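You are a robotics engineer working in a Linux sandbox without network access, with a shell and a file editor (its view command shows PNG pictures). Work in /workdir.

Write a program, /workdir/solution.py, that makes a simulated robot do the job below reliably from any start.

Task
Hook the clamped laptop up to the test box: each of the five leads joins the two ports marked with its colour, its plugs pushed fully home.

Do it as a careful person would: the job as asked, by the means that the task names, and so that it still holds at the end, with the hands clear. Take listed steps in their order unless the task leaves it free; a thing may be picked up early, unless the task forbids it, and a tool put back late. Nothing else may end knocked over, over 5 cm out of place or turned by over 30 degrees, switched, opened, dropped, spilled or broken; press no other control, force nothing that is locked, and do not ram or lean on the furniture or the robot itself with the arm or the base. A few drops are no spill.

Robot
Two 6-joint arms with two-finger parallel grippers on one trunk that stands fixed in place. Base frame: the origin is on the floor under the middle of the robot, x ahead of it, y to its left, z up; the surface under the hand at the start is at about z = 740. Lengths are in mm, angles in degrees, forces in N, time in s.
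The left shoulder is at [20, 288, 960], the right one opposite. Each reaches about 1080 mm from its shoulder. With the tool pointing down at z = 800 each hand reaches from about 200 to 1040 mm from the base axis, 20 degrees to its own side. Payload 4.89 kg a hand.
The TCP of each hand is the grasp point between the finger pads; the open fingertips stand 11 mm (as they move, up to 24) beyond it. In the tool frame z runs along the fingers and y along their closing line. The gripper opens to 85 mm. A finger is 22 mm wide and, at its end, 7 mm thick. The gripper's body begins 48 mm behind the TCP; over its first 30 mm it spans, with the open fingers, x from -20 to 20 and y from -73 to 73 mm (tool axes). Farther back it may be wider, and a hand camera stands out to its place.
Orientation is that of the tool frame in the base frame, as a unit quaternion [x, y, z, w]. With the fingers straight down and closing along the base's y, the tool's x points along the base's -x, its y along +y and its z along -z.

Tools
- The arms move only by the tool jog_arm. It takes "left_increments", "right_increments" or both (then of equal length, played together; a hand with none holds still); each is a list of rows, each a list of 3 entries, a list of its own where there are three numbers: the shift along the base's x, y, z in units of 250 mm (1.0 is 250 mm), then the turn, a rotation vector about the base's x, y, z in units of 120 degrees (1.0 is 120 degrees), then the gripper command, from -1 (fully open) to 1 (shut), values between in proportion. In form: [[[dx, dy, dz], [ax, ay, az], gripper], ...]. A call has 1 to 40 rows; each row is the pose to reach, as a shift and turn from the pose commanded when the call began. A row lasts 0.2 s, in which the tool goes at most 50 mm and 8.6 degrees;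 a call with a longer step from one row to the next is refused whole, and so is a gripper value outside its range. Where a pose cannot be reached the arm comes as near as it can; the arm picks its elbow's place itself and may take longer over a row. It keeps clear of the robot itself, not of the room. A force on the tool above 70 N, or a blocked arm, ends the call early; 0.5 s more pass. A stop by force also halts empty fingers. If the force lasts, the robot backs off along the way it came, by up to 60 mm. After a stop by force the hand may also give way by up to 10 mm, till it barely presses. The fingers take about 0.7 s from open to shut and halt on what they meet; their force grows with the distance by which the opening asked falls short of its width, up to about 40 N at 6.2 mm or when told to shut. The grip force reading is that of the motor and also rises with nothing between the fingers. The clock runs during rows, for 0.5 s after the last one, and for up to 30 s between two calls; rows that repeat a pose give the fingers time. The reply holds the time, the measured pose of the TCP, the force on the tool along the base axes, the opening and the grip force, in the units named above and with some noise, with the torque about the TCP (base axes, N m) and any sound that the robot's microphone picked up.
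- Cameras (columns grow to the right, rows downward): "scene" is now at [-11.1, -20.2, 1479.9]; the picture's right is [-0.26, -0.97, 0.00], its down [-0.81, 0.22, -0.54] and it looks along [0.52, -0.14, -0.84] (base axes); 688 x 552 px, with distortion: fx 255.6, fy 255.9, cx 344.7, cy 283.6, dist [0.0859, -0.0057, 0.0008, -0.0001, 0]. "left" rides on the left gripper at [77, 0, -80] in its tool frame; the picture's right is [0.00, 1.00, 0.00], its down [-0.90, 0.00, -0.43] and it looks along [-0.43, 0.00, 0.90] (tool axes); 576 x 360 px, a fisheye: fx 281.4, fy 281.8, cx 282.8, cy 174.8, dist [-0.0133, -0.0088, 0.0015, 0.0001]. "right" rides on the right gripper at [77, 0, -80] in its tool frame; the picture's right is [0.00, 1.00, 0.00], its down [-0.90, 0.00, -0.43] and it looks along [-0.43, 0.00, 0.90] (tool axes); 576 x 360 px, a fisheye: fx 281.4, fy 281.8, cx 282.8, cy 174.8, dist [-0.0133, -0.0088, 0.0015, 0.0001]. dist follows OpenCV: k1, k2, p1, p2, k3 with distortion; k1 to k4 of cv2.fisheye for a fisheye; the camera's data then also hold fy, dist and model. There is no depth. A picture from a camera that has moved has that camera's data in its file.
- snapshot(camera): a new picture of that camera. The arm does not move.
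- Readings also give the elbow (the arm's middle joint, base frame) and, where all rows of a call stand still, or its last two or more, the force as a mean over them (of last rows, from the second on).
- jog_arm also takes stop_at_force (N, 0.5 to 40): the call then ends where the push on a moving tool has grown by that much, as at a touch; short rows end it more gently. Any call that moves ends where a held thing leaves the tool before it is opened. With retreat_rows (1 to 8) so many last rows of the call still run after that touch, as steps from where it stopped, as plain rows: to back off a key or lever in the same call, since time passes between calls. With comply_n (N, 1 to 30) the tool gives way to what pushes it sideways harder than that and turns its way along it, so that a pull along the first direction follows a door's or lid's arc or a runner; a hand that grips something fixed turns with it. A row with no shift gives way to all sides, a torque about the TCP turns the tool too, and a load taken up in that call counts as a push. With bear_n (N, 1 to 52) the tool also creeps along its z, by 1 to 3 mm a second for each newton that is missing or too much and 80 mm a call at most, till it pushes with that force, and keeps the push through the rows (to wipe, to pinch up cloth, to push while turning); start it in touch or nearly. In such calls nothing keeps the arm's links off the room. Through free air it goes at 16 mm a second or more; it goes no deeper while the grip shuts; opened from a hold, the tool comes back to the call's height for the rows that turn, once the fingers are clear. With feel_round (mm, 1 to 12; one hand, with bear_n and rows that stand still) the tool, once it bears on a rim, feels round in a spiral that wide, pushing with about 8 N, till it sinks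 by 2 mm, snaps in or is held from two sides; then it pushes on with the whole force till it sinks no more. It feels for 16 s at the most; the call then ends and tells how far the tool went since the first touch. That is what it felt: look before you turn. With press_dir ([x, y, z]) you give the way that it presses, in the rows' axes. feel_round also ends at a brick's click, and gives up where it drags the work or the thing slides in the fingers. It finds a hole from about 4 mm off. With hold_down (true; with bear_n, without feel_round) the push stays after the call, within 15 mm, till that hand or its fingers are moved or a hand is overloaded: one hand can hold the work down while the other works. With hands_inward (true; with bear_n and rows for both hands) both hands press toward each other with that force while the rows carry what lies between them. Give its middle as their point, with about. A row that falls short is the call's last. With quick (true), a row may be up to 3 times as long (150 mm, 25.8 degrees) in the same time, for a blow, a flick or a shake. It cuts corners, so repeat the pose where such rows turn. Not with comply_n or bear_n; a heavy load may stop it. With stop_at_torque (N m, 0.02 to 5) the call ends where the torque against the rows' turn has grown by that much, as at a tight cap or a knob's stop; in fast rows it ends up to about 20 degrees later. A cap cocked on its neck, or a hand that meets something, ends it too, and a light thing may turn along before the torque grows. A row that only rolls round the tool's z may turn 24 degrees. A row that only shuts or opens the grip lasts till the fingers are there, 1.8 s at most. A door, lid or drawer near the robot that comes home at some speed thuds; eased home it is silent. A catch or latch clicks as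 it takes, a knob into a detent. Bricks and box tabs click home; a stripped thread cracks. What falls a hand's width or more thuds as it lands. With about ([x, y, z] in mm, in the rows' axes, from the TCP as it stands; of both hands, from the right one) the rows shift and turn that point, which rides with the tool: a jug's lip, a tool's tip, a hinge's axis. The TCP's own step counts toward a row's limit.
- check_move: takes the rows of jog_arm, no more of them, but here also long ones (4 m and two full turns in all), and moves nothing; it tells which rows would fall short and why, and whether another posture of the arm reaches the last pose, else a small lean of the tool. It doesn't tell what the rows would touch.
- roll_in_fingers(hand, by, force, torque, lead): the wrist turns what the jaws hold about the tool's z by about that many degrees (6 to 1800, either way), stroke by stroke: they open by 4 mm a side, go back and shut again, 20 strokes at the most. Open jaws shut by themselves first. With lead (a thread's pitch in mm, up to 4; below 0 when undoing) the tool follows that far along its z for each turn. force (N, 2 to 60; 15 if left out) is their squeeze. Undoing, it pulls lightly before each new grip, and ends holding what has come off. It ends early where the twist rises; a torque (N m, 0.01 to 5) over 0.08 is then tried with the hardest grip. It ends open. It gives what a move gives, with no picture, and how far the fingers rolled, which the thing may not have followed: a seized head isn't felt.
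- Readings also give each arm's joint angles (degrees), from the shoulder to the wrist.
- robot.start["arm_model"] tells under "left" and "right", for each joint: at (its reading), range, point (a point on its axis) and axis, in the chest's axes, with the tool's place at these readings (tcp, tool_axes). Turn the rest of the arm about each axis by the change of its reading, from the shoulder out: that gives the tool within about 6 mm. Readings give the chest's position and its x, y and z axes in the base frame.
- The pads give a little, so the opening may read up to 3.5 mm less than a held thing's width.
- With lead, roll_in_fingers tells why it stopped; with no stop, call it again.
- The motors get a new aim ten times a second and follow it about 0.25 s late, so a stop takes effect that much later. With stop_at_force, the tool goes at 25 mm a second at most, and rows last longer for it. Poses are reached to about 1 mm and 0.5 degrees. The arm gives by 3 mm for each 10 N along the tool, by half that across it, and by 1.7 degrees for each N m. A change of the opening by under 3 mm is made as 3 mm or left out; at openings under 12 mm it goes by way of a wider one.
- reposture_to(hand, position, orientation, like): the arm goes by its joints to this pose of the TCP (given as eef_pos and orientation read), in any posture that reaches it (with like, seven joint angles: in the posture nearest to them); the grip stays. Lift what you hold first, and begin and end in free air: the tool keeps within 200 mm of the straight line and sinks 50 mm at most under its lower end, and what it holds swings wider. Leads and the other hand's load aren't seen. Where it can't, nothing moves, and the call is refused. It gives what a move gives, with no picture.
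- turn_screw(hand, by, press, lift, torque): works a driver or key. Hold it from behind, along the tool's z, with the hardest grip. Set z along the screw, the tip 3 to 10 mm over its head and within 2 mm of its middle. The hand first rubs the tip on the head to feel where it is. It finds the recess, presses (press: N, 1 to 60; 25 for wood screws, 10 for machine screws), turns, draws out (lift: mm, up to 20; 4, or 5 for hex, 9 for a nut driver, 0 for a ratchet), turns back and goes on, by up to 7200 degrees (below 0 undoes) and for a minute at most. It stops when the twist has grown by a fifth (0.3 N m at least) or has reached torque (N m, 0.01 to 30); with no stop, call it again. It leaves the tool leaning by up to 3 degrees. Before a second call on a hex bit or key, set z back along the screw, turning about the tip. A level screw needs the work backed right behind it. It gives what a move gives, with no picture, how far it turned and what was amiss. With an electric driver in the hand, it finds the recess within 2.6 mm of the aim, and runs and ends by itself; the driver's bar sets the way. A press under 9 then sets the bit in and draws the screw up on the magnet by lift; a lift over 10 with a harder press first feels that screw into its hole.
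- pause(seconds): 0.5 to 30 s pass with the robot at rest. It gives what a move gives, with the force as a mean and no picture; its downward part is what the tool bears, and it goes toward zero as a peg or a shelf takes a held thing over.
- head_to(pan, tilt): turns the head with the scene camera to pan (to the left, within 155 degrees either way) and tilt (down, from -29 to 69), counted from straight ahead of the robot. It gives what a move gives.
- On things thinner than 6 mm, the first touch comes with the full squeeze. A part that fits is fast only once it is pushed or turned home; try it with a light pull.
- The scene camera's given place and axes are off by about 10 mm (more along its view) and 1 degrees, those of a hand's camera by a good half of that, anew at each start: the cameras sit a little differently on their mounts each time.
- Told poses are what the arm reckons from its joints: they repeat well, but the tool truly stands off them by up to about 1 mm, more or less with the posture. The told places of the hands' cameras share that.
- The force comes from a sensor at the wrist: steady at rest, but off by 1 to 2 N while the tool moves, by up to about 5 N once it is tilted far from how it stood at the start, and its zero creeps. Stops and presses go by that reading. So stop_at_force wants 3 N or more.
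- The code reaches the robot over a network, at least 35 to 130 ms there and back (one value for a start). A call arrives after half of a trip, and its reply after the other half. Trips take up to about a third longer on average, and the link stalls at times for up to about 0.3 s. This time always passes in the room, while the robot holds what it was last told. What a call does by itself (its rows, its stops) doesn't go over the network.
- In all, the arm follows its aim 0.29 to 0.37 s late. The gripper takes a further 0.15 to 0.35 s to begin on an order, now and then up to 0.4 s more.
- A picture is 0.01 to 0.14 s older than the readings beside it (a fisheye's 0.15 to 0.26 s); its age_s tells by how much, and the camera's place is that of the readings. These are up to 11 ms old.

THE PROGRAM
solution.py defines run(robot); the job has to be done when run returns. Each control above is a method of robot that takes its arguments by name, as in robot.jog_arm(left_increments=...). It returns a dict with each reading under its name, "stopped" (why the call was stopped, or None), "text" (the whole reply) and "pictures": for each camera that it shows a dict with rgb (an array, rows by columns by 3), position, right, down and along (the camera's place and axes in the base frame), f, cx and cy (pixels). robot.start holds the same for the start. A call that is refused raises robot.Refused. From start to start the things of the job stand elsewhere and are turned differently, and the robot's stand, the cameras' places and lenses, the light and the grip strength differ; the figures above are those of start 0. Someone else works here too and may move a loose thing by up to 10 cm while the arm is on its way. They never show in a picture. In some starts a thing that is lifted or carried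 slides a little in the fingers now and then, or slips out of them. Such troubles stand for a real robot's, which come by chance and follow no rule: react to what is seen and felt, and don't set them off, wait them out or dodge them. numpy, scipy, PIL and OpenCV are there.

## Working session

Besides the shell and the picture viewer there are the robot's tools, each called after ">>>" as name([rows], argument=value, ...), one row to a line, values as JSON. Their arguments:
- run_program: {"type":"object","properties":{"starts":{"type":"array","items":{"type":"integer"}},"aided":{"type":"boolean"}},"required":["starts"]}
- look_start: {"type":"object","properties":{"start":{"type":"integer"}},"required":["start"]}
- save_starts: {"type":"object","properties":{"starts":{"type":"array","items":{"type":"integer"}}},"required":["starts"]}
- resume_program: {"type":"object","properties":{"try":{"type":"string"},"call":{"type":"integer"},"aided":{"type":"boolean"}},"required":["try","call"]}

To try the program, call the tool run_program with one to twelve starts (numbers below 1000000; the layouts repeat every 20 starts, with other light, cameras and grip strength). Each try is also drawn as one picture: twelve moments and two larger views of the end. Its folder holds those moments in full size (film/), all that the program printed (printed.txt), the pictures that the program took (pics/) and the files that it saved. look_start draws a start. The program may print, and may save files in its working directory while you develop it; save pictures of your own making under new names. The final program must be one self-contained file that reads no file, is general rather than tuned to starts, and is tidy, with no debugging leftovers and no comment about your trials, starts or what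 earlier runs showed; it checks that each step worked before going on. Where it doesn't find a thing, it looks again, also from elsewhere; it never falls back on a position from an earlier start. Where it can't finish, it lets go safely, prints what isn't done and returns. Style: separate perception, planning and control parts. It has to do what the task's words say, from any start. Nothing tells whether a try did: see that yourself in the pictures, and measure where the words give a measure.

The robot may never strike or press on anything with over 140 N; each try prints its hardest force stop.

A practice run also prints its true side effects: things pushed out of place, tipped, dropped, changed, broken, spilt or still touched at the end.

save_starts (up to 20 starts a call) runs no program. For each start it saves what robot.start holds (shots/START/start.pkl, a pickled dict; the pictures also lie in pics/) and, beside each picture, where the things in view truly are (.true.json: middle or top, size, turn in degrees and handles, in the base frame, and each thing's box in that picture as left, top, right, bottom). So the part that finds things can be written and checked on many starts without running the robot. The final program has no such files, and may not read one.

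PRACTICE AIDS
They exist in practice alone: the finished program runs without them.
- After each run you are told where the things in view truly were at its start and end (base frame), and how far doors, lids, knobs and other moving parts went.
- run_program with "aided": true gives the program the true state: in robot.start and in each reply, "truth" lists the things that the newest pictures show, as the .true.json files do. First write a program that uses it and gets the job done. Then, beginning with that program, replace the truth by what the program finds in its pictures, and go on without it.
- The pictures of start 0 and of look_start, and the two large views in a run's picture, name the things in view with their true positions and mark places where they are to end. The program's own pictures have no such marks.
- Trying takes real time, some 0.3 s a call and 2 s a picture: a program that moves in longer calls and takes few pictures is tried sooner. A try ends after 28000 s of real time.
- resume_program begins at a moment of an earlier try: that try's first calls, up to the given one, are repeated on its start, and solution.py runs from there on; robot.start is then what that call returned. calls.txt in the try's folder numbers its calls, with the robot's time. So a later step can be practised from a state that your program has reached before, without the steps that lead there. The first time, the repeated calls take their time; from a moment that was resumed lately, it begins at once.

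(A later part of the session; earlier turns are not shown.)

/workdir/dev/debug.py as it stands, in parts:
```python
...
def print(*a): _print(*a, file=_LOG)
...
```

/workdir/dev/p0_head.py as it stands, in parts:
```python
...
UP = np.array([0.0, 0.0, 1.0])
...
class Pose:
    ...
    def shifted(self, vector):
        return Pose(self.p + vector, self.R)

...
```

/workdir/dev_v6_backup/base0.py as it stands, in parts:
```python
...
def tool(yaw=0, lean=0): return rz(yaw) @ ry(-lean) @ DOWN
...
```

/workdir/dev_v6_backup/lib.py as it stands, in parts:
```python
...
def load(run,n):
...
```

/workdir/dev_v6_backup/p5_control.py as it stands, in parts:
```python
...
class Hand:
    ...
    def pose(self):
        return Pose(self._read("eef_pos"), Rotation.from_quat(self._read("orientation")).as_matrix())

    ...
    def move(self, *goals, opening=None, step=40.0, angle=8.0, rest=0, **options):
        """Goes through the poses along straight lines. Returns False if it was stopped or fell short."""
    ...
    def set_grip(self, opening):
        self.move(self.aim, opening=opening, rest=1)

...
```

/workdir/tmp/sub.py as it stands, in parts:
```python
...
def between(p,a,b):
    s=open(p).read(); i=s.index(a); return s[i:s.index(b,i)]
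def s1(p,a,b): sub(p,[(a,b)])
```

```bash
cd /workdir; sed -n '283,289p' runs/022_start33/calls.txt; python - <<'P'
rows=[l.split() for l in open('/workdir/runs/022_start39/calls.txt') if l[0].isdigit()]
t=[float(r[1]) for r in rows]; k=[r[3] for r in rows]; n=[int(r[0]) for r in rows]
seq=[]
for i in range(1,len(rows)):
    if k[i]=='jog_arm': seq.append(round(t[i]-t[i-1],1))
    elif k[i]=='snapshot':
        short=sum(1.15<=x<=1.75 for x in seq)
        if len(seq)>=3 and not (short>=3 and len(seq)>=6 and seq[0]<4): print('  up to call',n[i],seq)
        seq=[]
P
cat > solution.py <<'P'
def run(robot):
    print(robot.start["text"][:1100])
P
```

```text
283 480.4 s jog_arm
284 480.4 s snapshot
285 484.2 s jog_arm
286 487.0 s jog_arm
287 488.8 s jog_arm
288 490.4 s jog_arm
289 491.6 s jog_arm
  up to call 135 [3.9, 1.8, 0.9, 1.6, 1.1, 4.5, 3.4, 2.0, 3.5, 1.5]
  up to call 269 [4.1, 3.2, 1.7, 1.2, 4.5, 1.6, 1.5, 1.5, 1.5, 3.5]
  up to call 387 [5.0, 1.7, 0.9, 1.7, 1.0, 4.6, 11.7, 2.0, 3.5, 1.5]
  up to call 517 [3.3, 1.0, 0.9, 0.9, 4.5]
  up to call 547 [3.9, 0.9, 1.0, 0.9, 0.9, 5.6]
```

>>> resume_program(try="022_start33", call=286)

```text
start 33: the program ran to its end; ended at 487 s after 0 calls; force stops 1, the hardest at 70 N; side effects: lt power lead b is still touched; picture: runs/024_start33/film.png
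truly, at the start (base frame, mm): black power lead middle [396.0, -360.0, 743.0]; black power plug middle [352.0, -206.0, 746.0], turned 22.0 degrees; black power plug middle [309.0, -225.0, 745.0], turned 23.0 degrees; yellow network lead middle [524.0, 178.0, 744.0]; yellow network plug middle [546.0, 18.0, 746.0], turned 180.0 degrees; yellow network plug middle [498.0, 18.0, 746.0], turned 179.0 degrees; blue video lead middle [395.0, -311.0, 745.0]; blue video plug middle [453.0, -162.0, 745.0], turned -12.0 degrees; blue video plug middle [406.0, -151.0, 745.0], turned -12.0 degrees; red data lead middle [341.0, 126.0, 742.0]; red data plug middle [333.0, -34.0, 744.0], turned 168.0 degrees; red data plug middle [286.0, -24.0, 744.0], turned 168.0 degrees; green sound lead middle [464.0, 151.0, 742.0]; green sound plug middle [450.0, -11.0, 745.0], turned 166.0 degrees; green sound plug middle [404.0, 0.0, 745.0], turned 166.0 degrees
truly, at the end (base frame, mm): black power lead middle [407.0, -246.0, 743.0]; black power plug middle [357.0, -66.0, 746.0], turned 58.0 degrees; black power plug middle [303.0, -180.0, 746.0], turned 1.0 degrees; yellow network lead middle [447.0, 37.0, 759.0]; yellow network plug middle [592.0, 163.0, 782.0], turned -90.0 degrees; yellow network plug middle [592.0, -90.0, 782.0], turned -91.0 degrees; blue video lead middle [466.0, -66.0, 762.0]; blue video plug middle [590.0, -250.0, 782.0], turned -90.0 degrees; blue video plug middle [589.0, 125.0, 782.0], turned -89.0 degrees; red data lead middle [341.0, 126.0, 742.0]; red data plug middle [333.0, -33.0, 744.0], turned 168.0 degrees; red data plug middle [286.0, -24.0, 744.0], turned 168.0 degrees; green sound lead middle [451.0, -66.0, 757.0]; green sound plug middle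 [593.0, 49.0, 782.0], turned -90.0 degrees; green sound plug middle [593.0, -210.0, 782.0], turned -90.0 degrees
time_s: 487.0
left_eef_pos: [480.0, 478.8, 1029.2]
left_orientation: [-0.001, 1.0, 0.0, -0.001]
left_force: [0.2, 0.8, -0.7]
left_mean force: [0.2, 0.16, -0.84]
left_moment: [-0.1, 0.05, 0.0]
left_opening: 85.3
left_gripper_force: 0.1
left_joint angles: [-26.3, -10.0, 0.0, 115.9, 105.8, 90.1, -26.2]
left_elbow: [-3.0, 381.2, 1378.0]
right_eef_pos: [303.6, -184.8, 766.2]
right_orientation: [0.709, -0.696, -0.083, -0.082]
right_force: [-0.5, 0.8, -0.1]
right_mean force: [-0.85, 0.1, 2.24]
right_moment: [-0.12, -0.07, -0.03]
right_opening: 10.7
right_gripper_force: 39.2
right_joint angles: [10.0, 10.3, 0.0, 155.5, 167.9, 76.7, -80.9]
right_elbow: [133.9, -400.0, 1378.0]
right joints allow a turn about the tool's z of: [250.0, -90.0]
chest position: [0.1, -0.1, 959.8]
chest axes: [[1.0, 0.0, 0.0], [0.0, 1.0, 0.0], [0.0, 0.0, 1.0]]
head pan, tilt: [0.0, 52.1]
stops so far: 1, the hardest at 70 N
stopped in row 2 (right hand): the force on the tool passed its limit at 70 N (the readings are from after the stop); the commanded pose is now the measured one
```

```bash
cd /workdir; sed -n '256,262p' runs/022_start39/calls.txt; cat > solution.py <<'P'
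def run(robot):
    lines = robot.start["text"].splitlines()
    print("\n".join(l for l in lines if not l.startswith(("chest", "head", "time"))))
    for side in ("left", "right"):
        robot.snapshot(camera=side)
    robot.snapshot(camera="scene")
P
```

```text
256 438.0 s check_move
257 442.1 s jog_arm
258 445.3 s jog_arm
259 447.0 s jog_arm
260 448.2 s jog_arm
261 452.7 s jog_arm
262 454.3 s jog_arm
```

>>> resume_program(try="022_start33", call=285)

```text
start 33: the program ran to its end; ended at 484 s after 3 calls; force stops 0; side effects: none; picture: runs/025_start33/film.png
truly, at the start (base frame, mm): black power lead middle [396.0, -360.0, 743.0]; black power plug middle [352.0, -206.0, 746.0], turned 22.0 degrees; black power plug middle [309.0, -225.0, 745.0], turned 23.0 degrees; yellow network lead middle [524.0, 178.0, 744.0]; yellow network plug middle [546.0, 18.0, 746.0], turned 180.0 degrees; yellow network plug middle [498.0, 18.0, 746.0], turned 179.0 degrees; blue video lead middle [395.0, -311.0, 745.0]; blue video plug middle [453.0, -162.0, 745.0], turned -12.0 degrees; blue video plug middle [406.0, -151.0, 745.0], turned -12.0 degrees; red data lead middle [341.0, 126.0, 742.0]; red data plug middle [333.0, -34.0, 744.0], turned 168.0 degrees; red data plug middle [286.0, -24.0, 744.0], turned 168.0 degrees; green sound lead middle [464.0, 151.0, 742.0]; green sound plug middle [450.0, -11.0, 745.0], turned 166.0 degrees; green sound plug middle [404.0, 0.0, 745.0], turned 166.0 degrees
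truly, at the end (base frame, mm): black power lead middle [406.0, -247.0, 743.0]; black power plug middle [357.0, -66.0, 746.0], turned 58.0 degrees; black power plug middle [304.0, -180.0, 746.0], turned 1.0 degrees; yellow network lead middle [447.0, 37.0, 759.0]; yellow network plug middle [592.0, 163.0, 782.0], turned -90.0 degrees; yellow network plug middle [592.0, -90.0, 782.0], turned -91.0 degrees; blue video lead middle [466.0, -66.0, 762.0]; blue video plug middle [590.0, -250.0, 782.0], turned -90.0 degrees; blue video plug middle [589.0, 125.0, 782.0], turned -89.0 degrees; red data lead middle [341.0, 126.0, 742.0]; red data plug middle [333.0, -33.0, 744.0], turned 168.0 degrees; red data plug middle [286.0, -24.0, 744.0], turned 168.0 degrees; green sound lead middle [451.0, -66.0, 757.0]; green sound plug middle [593.0, 49.0, 782.0], turned -90.0 degrees; green sound plug middle [593.0, -210.0, 782.0], turned -90.0 degrees
left_eef_pos: [480.0, 478.9, 1029.2]
left_orientation: [-0.001, 1.0, 0.0, -0.001]
left_force: [0.3, 0.1, -0.8]
left_moment: [0.0, 0.07, 0.01]
left_opening: 85.3
left_gripper_force: 0.2
left_joint angles: [-26.3, -10.0, 0.0, 115.9, 105.8, 90.1, -26.2]
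left_elbow: [-2.9, 381.1, 1377.8]
right_eef_pos: [304.1, -184.7, 765.8]
right_orientation: [0.709, -0.695, -0.084, -0.082]
right_force: [0.2, 0.2, 0.0]
right_moment: [-0.03, 0.02, 0.0]
right_opening: 24.9
right_gripper_force: 0.0
right_joint angles: [9.9, 10.5, 0.0, 155.5, 168.2, 76.7, -81.0]
right_elbow: [135.0, -400.1, 1378.0]
right joints allow a turn about the tool's z of: [250.0, -90.0]
stopped in row 14 (right hand): the force on the tool changed by as much as was asked; the commanded pose now lies on the row's line, as far along as the tool got
```

>>> resume_program(try="022_start39", call=260)

```text
start 39: the program ran to its end; ended at 449 s after 3 calls; force stops 0; side effects: lt network lead is still touched; picture: runs/026_start39/film.png
truly, at the start (base frame, mm): black power lead middle [242.0, -171.0, 743.0]; black power plug middle [303.0, -23.0, 745.0], turned -14.0 degrees; black power plug middle [256.0, -11.0, 745.0], turned -14.0 degrees; yellow network lead middle [499.0, 329.0, 743.0]; yellow network plug middle [525.0, 166.0, 746.0], turned 163.0 degrees; yellow network plug middle [480.0, 181.0, 746.0], turned 163.0 degrees; blue video lead middle [491.0, -85.0, 743.0]; blue video plug middle [539.0, 71.0, 745.0], turned 10.0 degrees; blue video plug middle [492.0, 63.0, 745.0], turned 10.0 degrees; red data lead middle [311.0, 249.0, 743.0]; red data plug middle [387.0, 108.0, 744.0], turned -160.0 degrees; red data plug middle [341.0, 92.0, 744.0], turned -161.0 degrees; green sound lead middle [226.0, 343.0, 742.0]; green sound plug middle [261.0, 188.0, 745.0], turned -175.0 degrees; green sound plug middle [249.0, 183.0, 745.0], turned -166.0 degrees
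truly, at the end (base frame, mm): black power lead middle [241.0, -171.0, 743.0]; black power plug middle [287.0, -21.0, 746.0], turned -5.0 degrees; black power plug middle [256.0, -11.0, 746.0], turned -14.0 degrees; yellow network lead middle [385.0, 39.0, 760.0]; yellow network plug middle [522.0, 161.0, 747.0], turned -93.0 degrees; yellow network plug middle [542.0, -40.0, 782.0], turned -90.0 degrees; blue video lead middle [417.0, -7.0, 759.0]; blue video plug middle [539.0, -200.0, 782.0], turned -90.0 degrees; blue video plug middle [539.0, 174.0, 782.0], turned -86.0 degrees; red data lead middle [311.0, 245.0, 743.0]; red data plug middle [380.0, 107.0, 744.0], turned -162.0 degrees; red data plug middle [347.0, 86.0, 744.0], turned -157.0 degrees; green sound lead middle [226.0, 343.0, 742.0]; green sound plug middle [262.0, 188.0, 745.0], turned -175.0 degrees; green sound plug middle [249.0, 183.0, 745.0], turned -166.0 degrees; slim battery pack middle [482.0, -793.0, 756.0], turned -91.0 degrees
left_eef_pos: [371.7, 93.5, 783.9]
left_orientation: [-0.483, 0.875, 0.001, 0.0]
left_force: [-0.2, 0.7, -1.0]
left_moment: [-0.06, -0.05, -0.01]
left_opening: 4.0
left_gripper_force: 40.2
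left_joint angles: [29.1, 18.1, 0.0, 131.3, 149.4, 90.1, 87.0]
left_elbow: [172.0, 349.1, 1364.0]
right_eef_pos: [479.7, -476.0, 1030.1]
right_orientation: [0.001, 1.0, 0.0, -0.001]
right_force: [-0.1, -0.4, -0.6]
right_moment: [0.08, -0.01, 0.0]
right_opening: 85.2
right_gripper_force: 0.1
right_joint angles: [-26.0, -10.2, 0.0, 115.9, 105.5, 90.0, -25.9]
right_elbow: [-4.0, -380.9, 1377.9]
left joints allow a turn about the tool's z of: [260.0, -80.0]
```

```bash
cd /workdir; cat > solution.py <<'P'
def show(tag, r):
    print(tag, r["time_s"], r["right_eef_pos"], r["right_force"], r["right_opening"], r["right_joint angles"], (r["stopped"] or "")[:70])
def run(robot):
    if "left_opening" in robot.start and robot.start["time_s"] > 600:
        print("\n".join(l for l in robot.start["text"].splitlines() if l.startswith(("stop", "left_eef", "right_eef"))))
        return
    g = 1 - 2 * 24.9 / 85
    for i in range(6):
        show("shut", robot.jog_arm(right_increments=[[[0, 0, 0], [0, 0, 0], 1.0]] * 2))
        show("open", robot.jog_arm(right_increments=[[[0, 0, 0], [0, 0, 0], g]] * 2))
P
```

```text
(no output)
```

>>> resume_program(try="022_start33", call=285)

```text
start 33: the program ran to its end; ended at 505 s after 12 calls; force stops 1, the hardest at 70 N; side effects: none; picture: runs/027_start33/film.png
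truly, at the start (base frame, mm): black power lead middle [396.0, -360.0, 743.0]; black power plug middle [352.0, -206.0, 746.0], turned 22.0 degrees; black power plug middle [309.0, -225.0, 745.0], turned 23.0 degrees; yellow network lead middle [524.0, 178.0, 744.0]; yellow network plug middle [546.0, 18.0, 746.0], turned 180.0 degrees; yellow network plug middle [498.0, 18.0, 746.0], turned 179.0 degrees; blue video lead middle [395.0, -311.0, 745.0]; blue video plug middle [453.0, -162.0, 745.0], turned -12.0 degrees; blue video plug middle [406.0, -151.0, 745.0], turned -12.0 degrees; red data lead middle [341.0, 126.0, 742.0]; red data plug middle [333.0, -34.0, 744.0], turned 168.0 degrees; red data plug middle [286.0, -24.0, 744.0], turned 168.0 degrees; green sound lead middle [464.0, 151.0, 742.0]; green sound plug middle [450.0, -11.0, 745.0], turned 166.0 degrees; green sound plug middle [404.0, 0.0, 745.0], turned 166.0 degrees
truly, at the end (base frame, mm): black power lead middle [407.0, -246.0, 743.0]; black power plug middle [357.0, -66.0, 746.0], turned 58.0 degrees; black power plug middle [303.0, -180.0, 746.0], turned 1.0 degrees; yellow network lead middle [447.0, 37.0, 759.0]; yellow network plug middle [592.0, 163.0, 782.0], turned -90.0 degrees; yellow network plug middle [592.0, -90.0, 782.0], turned -91.0 degrees; blue video lead middle [466.0, -66.0, 762.0]; blue video plug middle [590.0, -250.0, 782.0], turned -90.0 degrees; blue video plug middle [589.0, 125.0, 782.0], turned -89.0 degrees; red data lead middle [341.0, 126.0, 742.0]; red data plug middle [333.0, -33.0, 744.0], turned 168.0 degrees; red data plug middle [286.0, -24.0, 744.0], turned 168.0 degrees; green sound lead middle [451.0, -66.0, 757.0]; green sound plug middle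 [593.0, 49.0, 782.0], turned -90.0 degrees; green sound plug middle [593.0, -210.0, 782.0], turned -90.0 degrees
shut 487.0 [303.6, -184.6, 766.2] [-0.5, 0.8, -0.1] 10.7 [10.0, 10.3, 0.0, 155.5, 167.9, 76.7, -80.9] stopped in row 2 (right hand): the force on the tool passed its limit 
open 489.4 [303.7, -184.6, 767.4] [-0.6, 0.9, 0.2] 24.9 [10.0, 10.0, 0.0, 155.5, 167.7, 76.7, -80.9] 
shut 490.9 [303.7, -184.6, 767.4] [-0.6, 0.9, 0.1] 10.7 [10.0, 10.0, 0.0, 155.5, 167.7, 76.7, -80.9] 
open 492.5 [303.7, -184.6, 767.4] [-0.5, 0.8, 0.0] 24.4 [10.0, 10.0, 0.0, 155.5, 167.7, 76.7, -80.9] 
shut 494.0 [303.7, -184.6, 767.6] [-0.1, 0.8, -0.2] 10.7 [10.0, 10.0, 0.0, 155.5, 167.6, 76.7, -80.9] 
open 495.5 [303.5, -184.6, 767.6] [-0.4, 1.1, -0.6] 24.4 [9.9, 9.9, 0.0, 155.5, 167.5, 76.7, -80.9] 
shut 497.0 [303.6, -184.6, 767.8] [-0.5, 0.9, 0.2] 10.7 [9.9, 9.9, 0.0, 155.5, 167.5, 76.7, -81.0] 
open 498.9 [303.5, -184.7, 767.8] [-0.4, 1.0, 0.3] 24.4 [9.9, 9.9, 0.0, 155.5, 167.4, 76.7, -81.0] 
shut 500.6 [303.4, -184.7, 767.9] [-0.3, 1.2, -0.3] 10.7 [9.9, 9.8, 0.0, 155.5, 167.4, 76.7, -81.0] 
open 502.1 [303.5, -184.7, 767.0] [-0.7, 0.6, -0.1] 24.4 [9.9, 10.1, 0.0, 155.5, 167.7, 76.7, -81.0] 
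shut 503.6 [303.5, -184.7, 767.2] [-0.4, 0.5, -0.3] 10.7 [9.9, 10.0, 0.0, 155.5, 167.6, 76.7, -81.0] 
open 505.1 [303.5, -184.7, 767.2] [-0.5, 0.5, -0.5] 24.4 [9.9, 10.0, 0.0, 155.5, 167.6, 76.7, -81.0]
```

>>> resume_program(try="022_start39", call=516)

```text
start 39: the program ran to its end; ended at 919 s after 0 calls; force stops 0; side effects: none; picture: runs/028_start39/film.png
truly, at the start (base frame, mm): black power lead middle [242.0, -171.0, 743.0]; black power plug middle [303.0, -23.0, 745.0], turned -14.0 degrees; black power plug middle [256.0, -11.0, 745.0], turned -14.0 degrees; yellow network lead middle [499.0, 329.0, 743.0]; yellow network plug middle [525.0, 166.0, 746.0], turned 163.0 degrees; yellow network plug middle [480.0, 181.0, 746.0], turned 163.0 degrees; blue video lead middle [491.0, -85.0, 743.0]; blue video plug middle [539.0, 71.0, 745.0], turned 10.0 degrees; blue video plug middle [492.0, 63.0, 745.0], turned 10.0 degrees; red data lead middle [311.0, 249.0, 743.0]; red data plug middle [387.0, 108.0, 744.0], turned -160.0 degrees; red data plug middle [341.0, 92.0, 744.0], turned -161.0 degrees; green sound lead middle [226.0, 343.0, 742.0]; green sound plug middle [261.0, 188.0, 745.0], turned -175.0 degrees; green sound plug middle [249.0, 183.0, 745.0], turned -166.0 degrees
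truly, at the end (base frame, mm): black power lead middle [410.0, 76.0, 761.0]; black power plug middle [540.0, -80.0, 782.0], turned -91.0 degrees; black power plug middle [539.0, 250.0, 782.0], turned -88.0 degrees; yellow network lead middle [400.0, 68.0, 758.0]; yellow network plug middle [542.0, 213.0, 782.0], turned -90.0 degrees; yellow network plug middle [542.0, -40.0, 782.0], turned -91.0 degrees; blue video lead middle [418.0, -8.0, 757.0]; blue video plug middle [539.0, -200.0, 782.0], turned -91.0 degrees; blue video plug middle [539.0, 174.0, 782.0], turned -86.0 degrees; red data lead middle [406.0, 38.0, 761.0]; red data plug middle [539.0, 137.0, 782.0], turned -90.0 degrees; red data plug middle [539.0, -120.0, 782.0], turned -90.0 degrees; green sound lead middle [369.0, 239.0, 751.0]; green sound plug middle [543.0, 99.0, 782.0], turned -90.0 degrees; green sound plug middle [248.0, 182.0, 745.0], turned -167.0 degrees; slim battery pack middle [482.0, -793.0, 756.0], turned -91.0 degrees
left_eef_pos: [251.9, 163.3, 824.2]
right_eef_pos: [480.0, -476.3, 1029.8]
```

```bash
cd /workdir; cat > solution.py <<'P'
def show(tag, r):
    print(tag, r["time_s"], r["right_eef_pos"], r["right_force"], r["right_opening"], (r["stopped"] or "")[:70])
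def run(robot):
    if robot.start["time_s"] > 600:
        print("\n".join(l for l in robot.start["text"].splitlines() if l.startswith(("stop", "left_eef", "left_joint", "left_force", "left_open", "left_ori"))))
        return
    up = 0.7 / 250
    show("shut+lift", robot.jog_arm(right_increments=[[[0, 0, up], [0, 0, 0], 1.0]] * 2))
P
sed -n '517,556p' runs/022_start39/calls.txt | awk '{printf "%s:%s:%s ", $1,$2,substr($4,1,1)}'
```

```text
517:919.5:s 518:920.5:c 519:920.7:c 520:920.8:c 521:920.9:c 522:921.3:c 523:923.8:j 524:927.4:j 525:929.0:j 526:929.9:j 527:930.8:j 528:931.7:j 529:933.1:j 530:934.6:j 531:934.7:c 532:936.3:j 533:936.4:c 534:940.3:j 535:940.5:s 536:944.4:j 537:944.5:c 538:945.4:j 539:945.5:c 540:946.5:j 541:946.6:c 542:947.5:j 543:947.7:c 544:948.6:j 545:948.7:c 546:954.3:j 547:954.4:s 548:955.4:c 549:955.5:c 550:955.6:c 551:958.6:j 552:958.7:s 553:962.5:j 554:964.0:j 555:964.9:j 556:966.5:j 
```

>>> resume_program(try="022_start33", call=285)

```text
start 33: the program ran to its end; ended at 486 s after 1 calls; force stops 0; side effects: lt power lead b is still touched; picture: runs/029_start33/film.png
truly, at the start (base frame, mm): black power lead middle [396.0, -360.0, 743.0]; black power plug middle [352.0, -206.0, 746.0], turned 22.0 degrees; black power plug middle [309.0, -225.0, 745.0], turned 23.0 degrees; yellow network lead middle [524.0, 178.0, 744.0]; yellow network plug middle [546.0, 18.0, 746.0], turned 180.0 degrees; yellow network plug middle [498.0, 18.0, 746.0], turned 179.0 degrees; blue video lead middle [395.0, -311.0, 745.0]; blue video plug middle [453.0, -162.0, 745.0], turned -12.0 degrees; blue video plug middle [406.0, -151.0, 745.0], turned -12.0 degrees; red data lead middle [341.0, 126.0, 742.0];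 red data plug middle [333.0, -34.0, 744.0], turned 168.0 degrees; red data plug middle [286.0, -24.0, 744.0], turned 168.0 degrees; green sound lead middle [464.0, 151.0, 742.0]; green sound plug middle [450.0, -11.0, 745.0], turned 166.0 degrees; green sound plug middle [404.0, 0.0, 745.0], turned 166.0 degrees
truly, at the end (base frame, mm): black power lead middle [406.0, -247.0, 743.0]; black power plug middle [357.0, -66.0, 746.0], turned 58.0 degrees; black power plug middle [304.0, -180.0, 745.0], turned 1.0 degrees; yellow network lead middle [447.0, 37.0, 759.0]; yellow network plug middle [592.0, 163.0, 782.0], turned -90.0 degrees; yellow network plug middle [592.0, -90.0, 782.0], turned -91.0 degrees; blue video lead middle [466.0, -66.0, 762.0]; blue video plug middle [590.0, -250.0, 782.0], turned -90.0 degrees; blue video plug middle [589.0, 125.0, 782.0], turned -89.0 degrees; red data lead middle [341.0, 126.0, 742.0]; red data plug middle [333.0, -33.0, 744.0], turned 168.0 degrees; red data plug middle [286.0, -24.0, 744.0], turned 168.0 degrees; green sound lead middle [451.0, -66.0, 757.0]; green sound plug middle [593.0, 49.0, 782.0], turned -90.0 degrees; green sound plug middle [593.0, -210.0, 782.0], turned -90.0 degrees
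shut+lift 485.9 [304.0, -184.7, 766.2] [-0.7, 0.6, -0.2] 10.7
```

>>> resume_program(try="022_start39", call=546)

```text
start 39: the program ran to its end; ended at 954 s after 0 calls; force stops 1, the hardest at 70 N; side effects: none; picture: runs/030_start39/film.png
truly, at the start (base frame, mm): black power lead middle [242.0, -171.0, 743.0]; black power plug middle [303.0, -23.0, 745.0], turned -14.0 degrees; black power plug middle [256.0, -11.0, 745.0], turned -14.0 degrees; yellow network lead middle [499.0, 329.0, 743.0]; yellow network plug middle [525.0, 166.0, 746.0], turned 163.0 degrees; yellow network plug middle [480.0, 181.0, 746.0], turned 163.0 degrees; blue video lead middle [491.0, -85.0, 743.0]; blue video plug middle [539.0, 71.0, 745.0], turned 10.0 degrees; blue video plug middle [492.0, 63.0, 745.0], turned 10.0 degrees; red data lead middle [311.0, 249.0, 743.0]; red data plug middle [387.0, 108.0, 744.0], turned -160.0 degrees; red data plug middle [341.0, 92.0, 744.0], turned -161.0 degrees; green sound lead middle [226.0, 343.0, 742.0]; green sound plug middle [261.0, 188.0, 745.0], turned -175.0 degrees; green sound plug middle [249.0, 183.0, 745.0], turned -166.0 degrees
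truly, at the end (base frame, mm): black power lead middle [410.0, 76.0, 761.0]; black power plug middle [540.0, -80.0, 782.0], turned -91.0 degrees; black power plug middle [539.0, 250.0, 782.0], turned -88.0 degrees; yellow network lead middle [400.0, 68.0, 758.0]; yellow network plug middle [542.0, 213.0, 782.0], turned -90.0 degrees; yellow network plug middle [542.0, -40.0, 782.0], turned -91.0 degrees; blue video lead middle [418.0, -8.0, 757.0]; blue video plug middle [539.0, -200.0, 782.0], turned -91.0 degrees; blue video plug middle [539.0, 174.0, 782.0], turned -86.0 degrees; red data lead middle [406.0, 38.0, 761.0]; red data plug middle [539.0, 137.0, 782.0], turned -90.0 degrees; red data plug middle [539.0, -120.0, 782.0], turned -90.0 degrees; green sound lead middle [369.0, 239.0, 751.0]; green sound plug middle [543.0, 99.0, 782.0], turned -90.0 degrees; green sound plug middle [248.0, 182.0, 745.0], turned -166.0 degrees
left_eef_pos: [479.7, 504.1, 1029.7]
left_orientation: [0.001, 1.0, 0.001, -0.002]
left_force: [-0.7, -0.6, -1.6]
left_opening: 85.2
left_joint angles: [-29.5, -9.5, 0.0, 115.3, 105.8, 90.2, -29.6]
stops so far: 1, the hardest at 70 N
```

>>> resume_program(try="022_start39", call=525)

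```text
start 39: the program ran to its end; ended at 929 s after 0 calls; force stops 1, the hardest at 70 N; side effects: lt sound lead b is still touched; picture: runs/031_start39/film.png
truly, at the start (base frame, mm): black power lead middle [242.0, -171.0, 743.0]; black power plug middle [303.0, -23.0, 745.0], turned -14.0 degrees; black power plug middle [256.0, -11.0, 745.0], turned -14.0 degrees; yellow network lead middle [499.0, 329.0, 743.0]; yellow network plug middle [525.0, 166.0, 746.0], turned 163.0 degrees; yellow network plug middle [480.0, 181.0, 746.0], turned 163.0 degrees; blue video lead middle [491.0, -85.0, 743.0]; blue video plug middle [539.0, 71.0, 745.0], turned 10.0 degrees; blue video plug middle [492.0, 63.0, 745.0], turned 10.0 degrees; red data lead middle [311.0, 249.0, 743.0]; red data plug middle [387.0, 108.0, 744.0], turned -160.0 degrees; red data plug middle [341.0, 92.0, 744.0], turned -161.0 degrees; green sound lead middle [226.0, 343.0, 742.0]; green sound plug middle [261.0, 188.0, 745.0], turned -175.0 degrees; green sound plug middle [249.0, 183.0, 745.0], turned -166.0 degrees
truly, at the end (base frame, mm): black power lead middle [410.0, 76.0, 761.0]; black power plug middle [540.0, -80.0, 782.0], turned -91.0 degrees; black power plug middle [539.0, 250.0, 782.0], turned -88.0 degrees; yellow network lead middle [400.0, 68.0, 758.0]; yellow network plug middle [542.0, 213.0, 782.0], turned -90.0 degrees; yellow network plug middle [542.0, -40.0, 782.0], turned -91.0 degrees; blue video lead middle [418.0, -8.0, 757.0]; blue video plug middle [539.0, -200.0, 782.0], turned -91.0 degrees; blue video plug middle [539.0, 174.0, 782.0], turned -86.0 degrees; red data lead middle [406.0, 38.0, 761.0]; red data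 plug middle [539.0, 137.0, 782.0], turned -90.0 degrees; red data plug middle [539.0, -120.0, 782.0], turned -90.0 degrees; green sound lead middle [369.0, 239.0, 751.0]; green sound plug middle [543.0, 99.0, 782.0], turned -90.0 degrees; green sound plug middle [249.0, 182.0, 745.0], turned -166.0 degrees; slim battery pack middle [482.0, -793.0, 756.0], turned -91.0 degrees
left_eef_pos: [248.1, 185.7, 764.5]
left_orientation: [0.618, 0.786, 0.0, 0.0]
left_force: [0.1, 0.4, -0.7]
left_opening: 9.2
left_joint angles: [24.7, 7.3, 0.0, 155.7, 163.0, 90.0, -51.6]
stops so far: 1, the hardest at 70 N
```

```bash
cd /workdir; python - <<'P'
import pickle,glob
d=pickle.load(open(sorted(glob.glob('shots/*/start.pkl'))[0],'rb'))
m=d['arm_model']['right']
print(m.keys() if isinstance(m,dict) else type(m))
print(str(m)[:1500])
P
cat > solution.py <<'P'
def run(robot):
    print("\n".join(l for l in robot.start["text"].splitlines() if not l.startswith(("right", "chest", "head"))))
    robot.head_to(pan=35, tilt=69)
    robot.snapshot(camera="scene")
    robot.snapshot(camera="left")
P
```

```text
dict_keys(['at', 'range', 'point', 'axis', 'slides', 'tcp', 'tool_axes'])
{'at': [-3.32, 12.98, 0.0, 83.32, 96.28, 89.99, -3.39], 'range': [[-170.0, 170.0], [-95.0, 112.0], [0.0, 0.0], [2.0, 164.0], [-66.0, 273.0], [-170.0, 170.0], [-175.0, 175.0]], 'point': [[60.0, -420.0, 0.0], [68.0, -282.2, 0.0], [68.0, -282.2, 0.0], [155.7, -418.5, 414.1], [544.7, -441.1, 371.1], [552.0, -314.3, 371.1], [651.9, -320.1, 271.1]], 'axis': [[0.0, 0.0, 1.0], [0.0579, 0.9983, 0.0], [0.0, 0.0, 0.0], [0.0579, 0.9983, 0.0], [-0.0579, -0.9983, 0.0], [-0.9983, 0.0579, 0.0003], [-0.0003, 0.0001, -1.0]], 'slides': [False, False, False, False, False, False, False], 'tcp': [651.8, -320.1, 129.1], 'tool_axes': [[-1.0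, -0.0013, 0.0003], [-0.0013, 1.0, 0.0001], [-0.0003, 0.0001, -1.0]]}
```

>>> resume_program(try="022_start39", call=524)

```text
start 39: the program ran to its end; ended at 929 s after 3 calls; force stops 1, the hardest at 70 N; side effects: none; picture: runs/032_start39/film.png
truly, at the start (base frame, mm): black power lead middle [242.0, -171.0, 743.0]; black power plug middle [303.0, -23.0, 745.0], turned -14.0 degrees; black power plug middle [256.0, -11.0, 745.0], turned -14.0 degrees; yellow network lead middle [499.0, 329.0, 743.0]; yellow network plug middle [525.0, 166.0, 746.0], turned 163.0 degrees; yellow network plug middle [480.0, 181.0, 746.0], turned 163.0 degrees; blue video lead middle [491.0, -85.0, 743.0]; blue video plug middle [539.0, 71.0, 745.0], turned 10.0 degrees; blue video plug middle [492.0, 63.0, 745.0], turned 10.0 degrees; red data lead middle [311.0, 249.0, 743.0]; red data plug middle [387.0, 108.0, 744.0], turned -160.0 degrees; red data plug middle [341.0, 92.0, 744.0], turned -161.0 degrees; green sound lead middle [226.0, 343.0, 742.0]; green sound plug middle [261.0, 188.0, 745.0], turned -175.0 degrees; green sound plug middle [249.0, 183.0, 745.0], turned -166.0 degrees
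truly, at the end (base frame, mm): black power lead middle [410.0, 76.0, 761.0]; black power plug middle [540.0, -80.0, 782.0], turned -91.0 degrees; black power plug middle [539.0, 250.0, 782.0], turned -88.0 degrees; yellow network lead middle [400.0, 68.0, 758.0]; yellow network plug middle [542.0, 213.0, 782.0], turned -90.0 degrees; yellow network plug middle [542.0, -40.0, 782.0], turned -91.0 degrees; blue video lead middle [418.0, -8.0, 757.0]; blue video plug middle [539.0, -200.0, 782.0], turned -91.0 degrees; blue video plug middle [539.0, 174.0, 782.0], turned -86.0 degrees; red data lead middle [406.0, 38.0, 761.0]; red data plug middle [539.0, 137.0, 782.0], turned -90.0 degrees; red data plug middle [539.0, -120.0, 782.0], turned -90.0 degrees; green sound lead middle [369.0, 239.0, 751.0]; green sound plug middle [543.0, 99.0, 782.0], turned -90.0 degrees; green sound plug middle [248.0, 182.0, 745.0], turned -167.0 degrees; slim battery pack middle [482.0, -793.0, 756.0], turned -91.0 degrees
time_s: 927.4
left_eef_pos: [248.1, 185.8, 763.9]
left_orientation: [0.618, 0.786, 0.0, 0.0]
left_force: [0.0, 0.6, -0.1]
left_moment: [-0.06, 0.01, 0.0]
left_opening: 24.0
left_gripper_force: 0.1
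left_joint angles: [24.7, 7.5, 0.0, 155.7, 163.2, 90.0, -51.6]
left_elbow: [108.0, 390.1, 1381.0]
left joints allow a turn about the tool's z of: [120.0, -220.0]
stops so far: 1, the hardest at 70 N
stopped in row 14 (left hand): the force on the tool passed its limit at 70 N (the readings are from after the stop); the commanded pose is now the measured one
```

```bash
cd /workdir; cat > solution.py <<'P'
import numpy as np
def show(tag, r):
    print(tag, r["time_s"], r["left_eef_pos"], r["left_force"], r["left_opening"], (r["stopped"] or "")[:80])
def run(robot):
    r = robot.start; show("start", r)
    g = 1 - 2 * r["left_opening"] / 85
    def go(dz, step, grip, **k):
        n = int(np.ceil(abs(dz) / step))
        return robot.jog_arm(left_increments=[[[0, 0, dz * (i + 1) / n / 250], [0, 0, 0], grip] for i in range(n)], **k)
    for step in (1.2, 1.2, 1.2, 2.0, 2.0):
        r = go(776.0 - r["left_eef_pos"][2], 5, g, stop_at_force=4)
        r = go(-15, step, g, stop_at_force=4); show(f"down {step}", r)
        r = go(0.7, 0.35, 1.0); show("  shut", r)
        r = go(0.1, 0.05, g)
P
python - <<'P'
import cv2,glob,re,numpy as np
fs=sorted(glob.glob('/workdir/runs/022_start38/pics/*.png'),key=lambda f:int(re.search(r'(\d+)_\w+\.png',f)[1]))
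import json
ov=[f for f in fs if 'scene' not in f and json.load(open(f[:-3]+'json'))['position'][2]>1100]
print([re.search(r'(\d+)_\w+\.png',f)[1] for f in ov])
P
```

```text
['000', '000', '067', '108', '149', '187', '223', '259', '295', '344', '364', '367', '370', '399', '425', '446', '449', '453', '456', '465', '468', '471', '474', '499', '502', '505', '508', '518', '521', '524', '542', '546', '549', '565', '568', '589', '613', '652', '655', '658', '661', '681', '684', '703', '706', '723', '726', '729', '739', '742', '745', '748', '760', '763', '766', '769', '792', '795', '798', '801', '816', '819', '822', '825', '836', '839', '842', '845', '868', '871', '874', '907', '910', '913', '916', '937', '940', '943', '946', '979', '1009', '1039', '1070', '1107', '1122', '1142']
```

>>> resume_program(try="022_start39", call=523)

```text
start 39: the program ran to its end; ended at 961 s after 20 calls; force stops 0; side effects: none; picture: runs/033_start39/film.png
truly, at the start (base frame, mm): black power lead middle [242.0, -171.0, 743.0]; black power plug middle [303.0, -23.0, 745.0], turned -14.0 degrees; black power plug middle [256.0, -11.0, 745.0], turned -14.0 degrees; yellow network lead middle [499.0, 329.0, 743.0]; yellow network plug middle [525.0, 166.0, 746.0], turned 163.0 degrees; yellow network plug middle [480.0, 181.0, 746.0], turned 163.0 degrees; blue video lead middle [491.0, -85.0, 743.0]; blue video plug middle [539.0, 71.0, 745.0], turned 10.0 degrees; blue video plug middle [492.0, 63.0, 745.0], turned 10.0 degrees; red data lead middle [311.0, 249.0, 743.0]; red data plug middle [387.0, 108.0, 744.0], turned -160.0 degrees; red data plug middle [341.0, 92.0, 744.0], turned -161.0 degrees; green sound lead middle [226.0, 343.0, 742.0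]; green sound plug middle [261.0, 188.0, 745.0], turned -175.0 degrees; green sound plug middle [249.0, 183.0, 745.0], turned -166.0 degrees
truly, at the end (base frame, mm): black power lead middle [410.0, 76.0, 761.0]; black power plug middle [540.0, -80.0, 782.0], turned -91.0 degrees; black power plug middle [539.0, 250.0, 782.0], turned -88.0 degrees; yellow network lead middle [400.0, 68.0, 758.0]; yellow network plug middle [542.0, 213.0, 782.0], turned -90.0 degrees; yellow network plug middle [542.0, -40.0, 782.0], turned -91.0 degrees; blue video lead middle [418.0, -8.0, 757.0]; blue video plug middle [539.0, -200.0, 782.0], turned -91.0 degrees; blue video plug middle [539.0, 174.0, 782.0], turned -86.0 degrees; red data lead middle [406.0, 38.0, 761.0]; red data plug middle [539.0, 137.0, 782.0], turned -90.0 degrees; red data plug middle [539.0, -120.0, 782.0], turned -90.0 degrees; green sound lead middle [369.0, 239.0, 751.0]; green sound plug middle [543.0, 99.0, 782.0], turned -90.0 degrees; green sound plug middle [248.0, 183.0, 745.0], turned -166.0 degrees; slim battery pack middle [482.0, -793.0, 756.0], turned -91.0 degrees
start 923.8 [247.9, 186.6, 808.2] [-0.1, 0.4, -0.8] 24.0 
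down 1.2 929.2 [248.2, 186.3, 764.0] [0.9, -0.2, -0.4] 24.0 stopped in row 13 (left hand): the force on the tool changed by as much as was a
  shut 930.7 [248.2, 186.3, 764.5] [-0.5, 0.4, -0.8] 9.2 
down 1.2 936.8 [248.3, 186.2, 763.9] [0.1, -0.5, -0.7] 24.0 stopped in row 13 (left hand): the force on the tool changed by as much as was a
  shut 938.5 [247.9, 186.3, 764.4] [-0.1, 0.0, -1.1] 9.2 
down 1.2 944.5 [248.2, 186.1, 764.0] [-0.3, 0.1, -0.7] 24.0 stopped in row 13 (left hand): the force on the tool changed by as much as was a
  shut 946.1 [248.1, 186.2, 764.5] [-1.1, 0.0, -0.2] 9.2 
down 2.0 951.3 [248.4, 186.2, 763.9] [0.0, -0.1, -1.0] 24.0 stopped in row 8 (left hand): the force on the tool changed by as much as was as
  shut 953.0 [248.2, 186.3, 764.2] [0.8, 0.1, -0.1] 9.2 
down 2.0 958.2 [248.3, 185.9, 763.9] [0.5, -0.2, -0.9] 24.0 stopped in row 8 (left hand): the force on the tool changed by as much as was as
  shut 959.8 [248.1, 186.1, 764.9] [0.3, -0.9, -1.0] 9.2
```

```bash
cd /workdir; python - <<'P'
import cv2,glob,re,numpy as np
ids=['259','344','364','399','446','499','542','589','652','723','792','868','907','937','979','1107']
ims=[]
for i in ids:
    f=[f for f in glob.glob(f'/workdir/runs/022_start38/pics/{i}_*.png')][0]
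    im=cv2.imread(f)[::-1,::-1][60:340,90:490]; im=cv2.resize(im,None,fx=1.05,fy=1.05,interpolation=cv2.INTER_CUBIC)
    cv2.putText(im,i,(4,16),0,0.55,(0,255,255),1); ims.append(im)
cv2.imwrite('tmp/a.png',np.vstack([np.hstack(ims[i:i+4]) for i in range(0,16,4)]))
P
```

```text
(no output)
```

View /workdir/tmp/a.png

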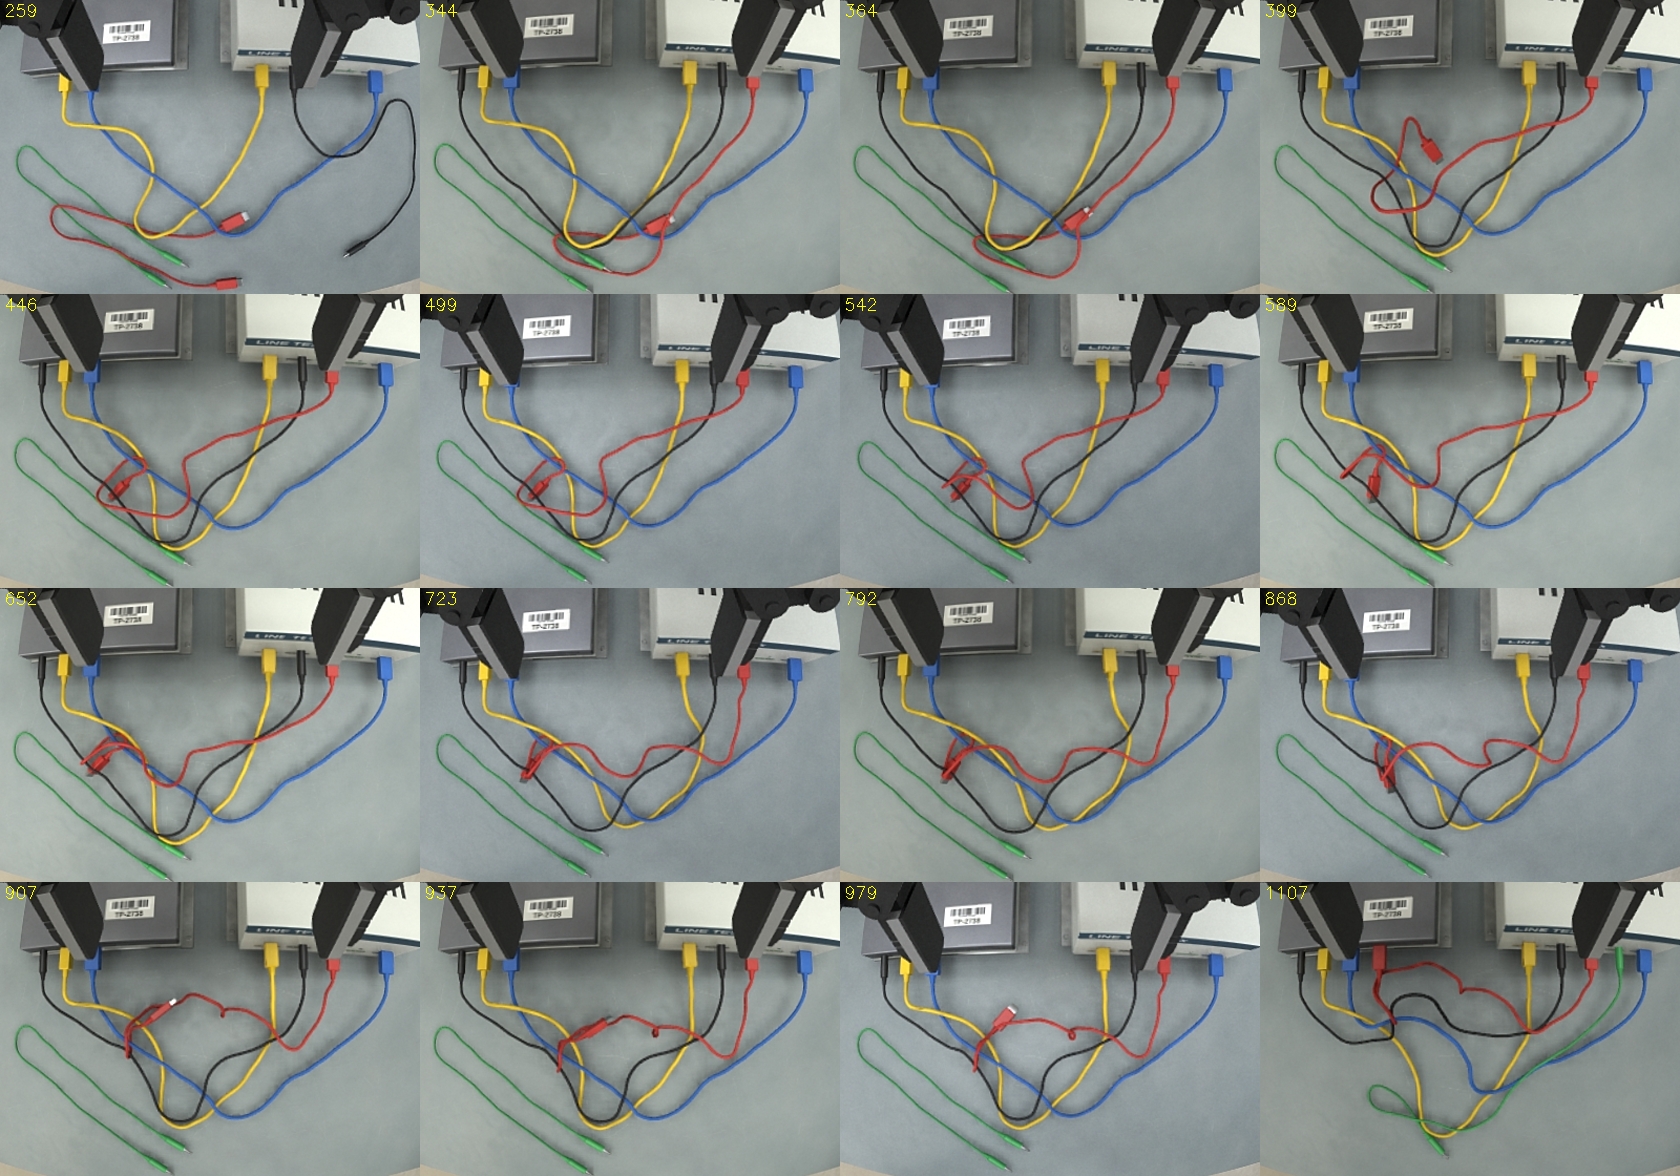

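```bash
cd /workdir; python - <<'P'
import sys; sys.path.insert(0,'tmp')
from sub import *
s1('dev/p0_head.py','TUG_LIFT = 20.0\n','SLOW_STRETCH = 15.0\nFINGERTIP_EASE = 0.7\nTUG_LIFT = 20.0\n')
s1('dev/p5_control.py','''    def drag(self, *goals, limit=6.0):''','''    def lower(self, *goals, limit, opening=None):
        """Comes down through the poses or to a touch, slowly at the end so that the touch is soft."""
        *via, goal = goals
        near = goal.shifted(np.clip(self.aim.p[2] - goal.p[2], 0.0, SLOW_STRETCH) * UP)
        self.move(*via, near, opening=opening, step=4.0, stop_at_force=limit)
        if not self.reading["stopped"]:
            self.move(goal, step=1.2, stop_at_force=limit)

    def drag(self, *goals, limit=6.0):''')
p='dev/p6_job.py'
s1(p,between(p,'        """Comes down to a touch and shuts the fingers','        return hand.opening > 1.5'),
'''        """Comes down to a touch and shuts the fingers, unless they stop more than leeway too high.

        The hand eases off first, as the fingertips reach farther when they shut.
        """
        hand.lower(tool.shifted(40.0 * UP), tool.shifted(-overshoot * UP), limit=4.0, opening=opening)
        if hand.pose.p[2] - tool.p[2] > leeway:
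            return False
        hand.move(hand.aim.shifted((hand.pose.p[2] + FINGERTIP_EASE - hand.aim.p[2]) * UP))
        hand.set_grip(0.0)
''')
s1(p,'if hand.aim.p[2] - tool.p[2] > lead.height / 2 - 1.5:','if hand.aim.p[2] - FINGERTIP_EASE - tool.p[2] > lead.height / 2 - 1.5:')
s1(p,'hand.move(hand.aim.shifted((tool.p[2] + 1.5 - hand.aim.p[2]) * UP), step=5.0, stop_at_force=5.0)','hand.lower(hand.aim.shifted((tool.p[2] + 1.5 - hand.aim.p[2]) * UP), limit=5.0)')
P
./build.sh final; awk 'length>120{print FNR": "length}' solution.py; cp solution.py tmp/final_v8.py; diff tmp/final_v7.py solution.py | grep -c '^[<>]'
```

```text
1910 solution.py
22
```

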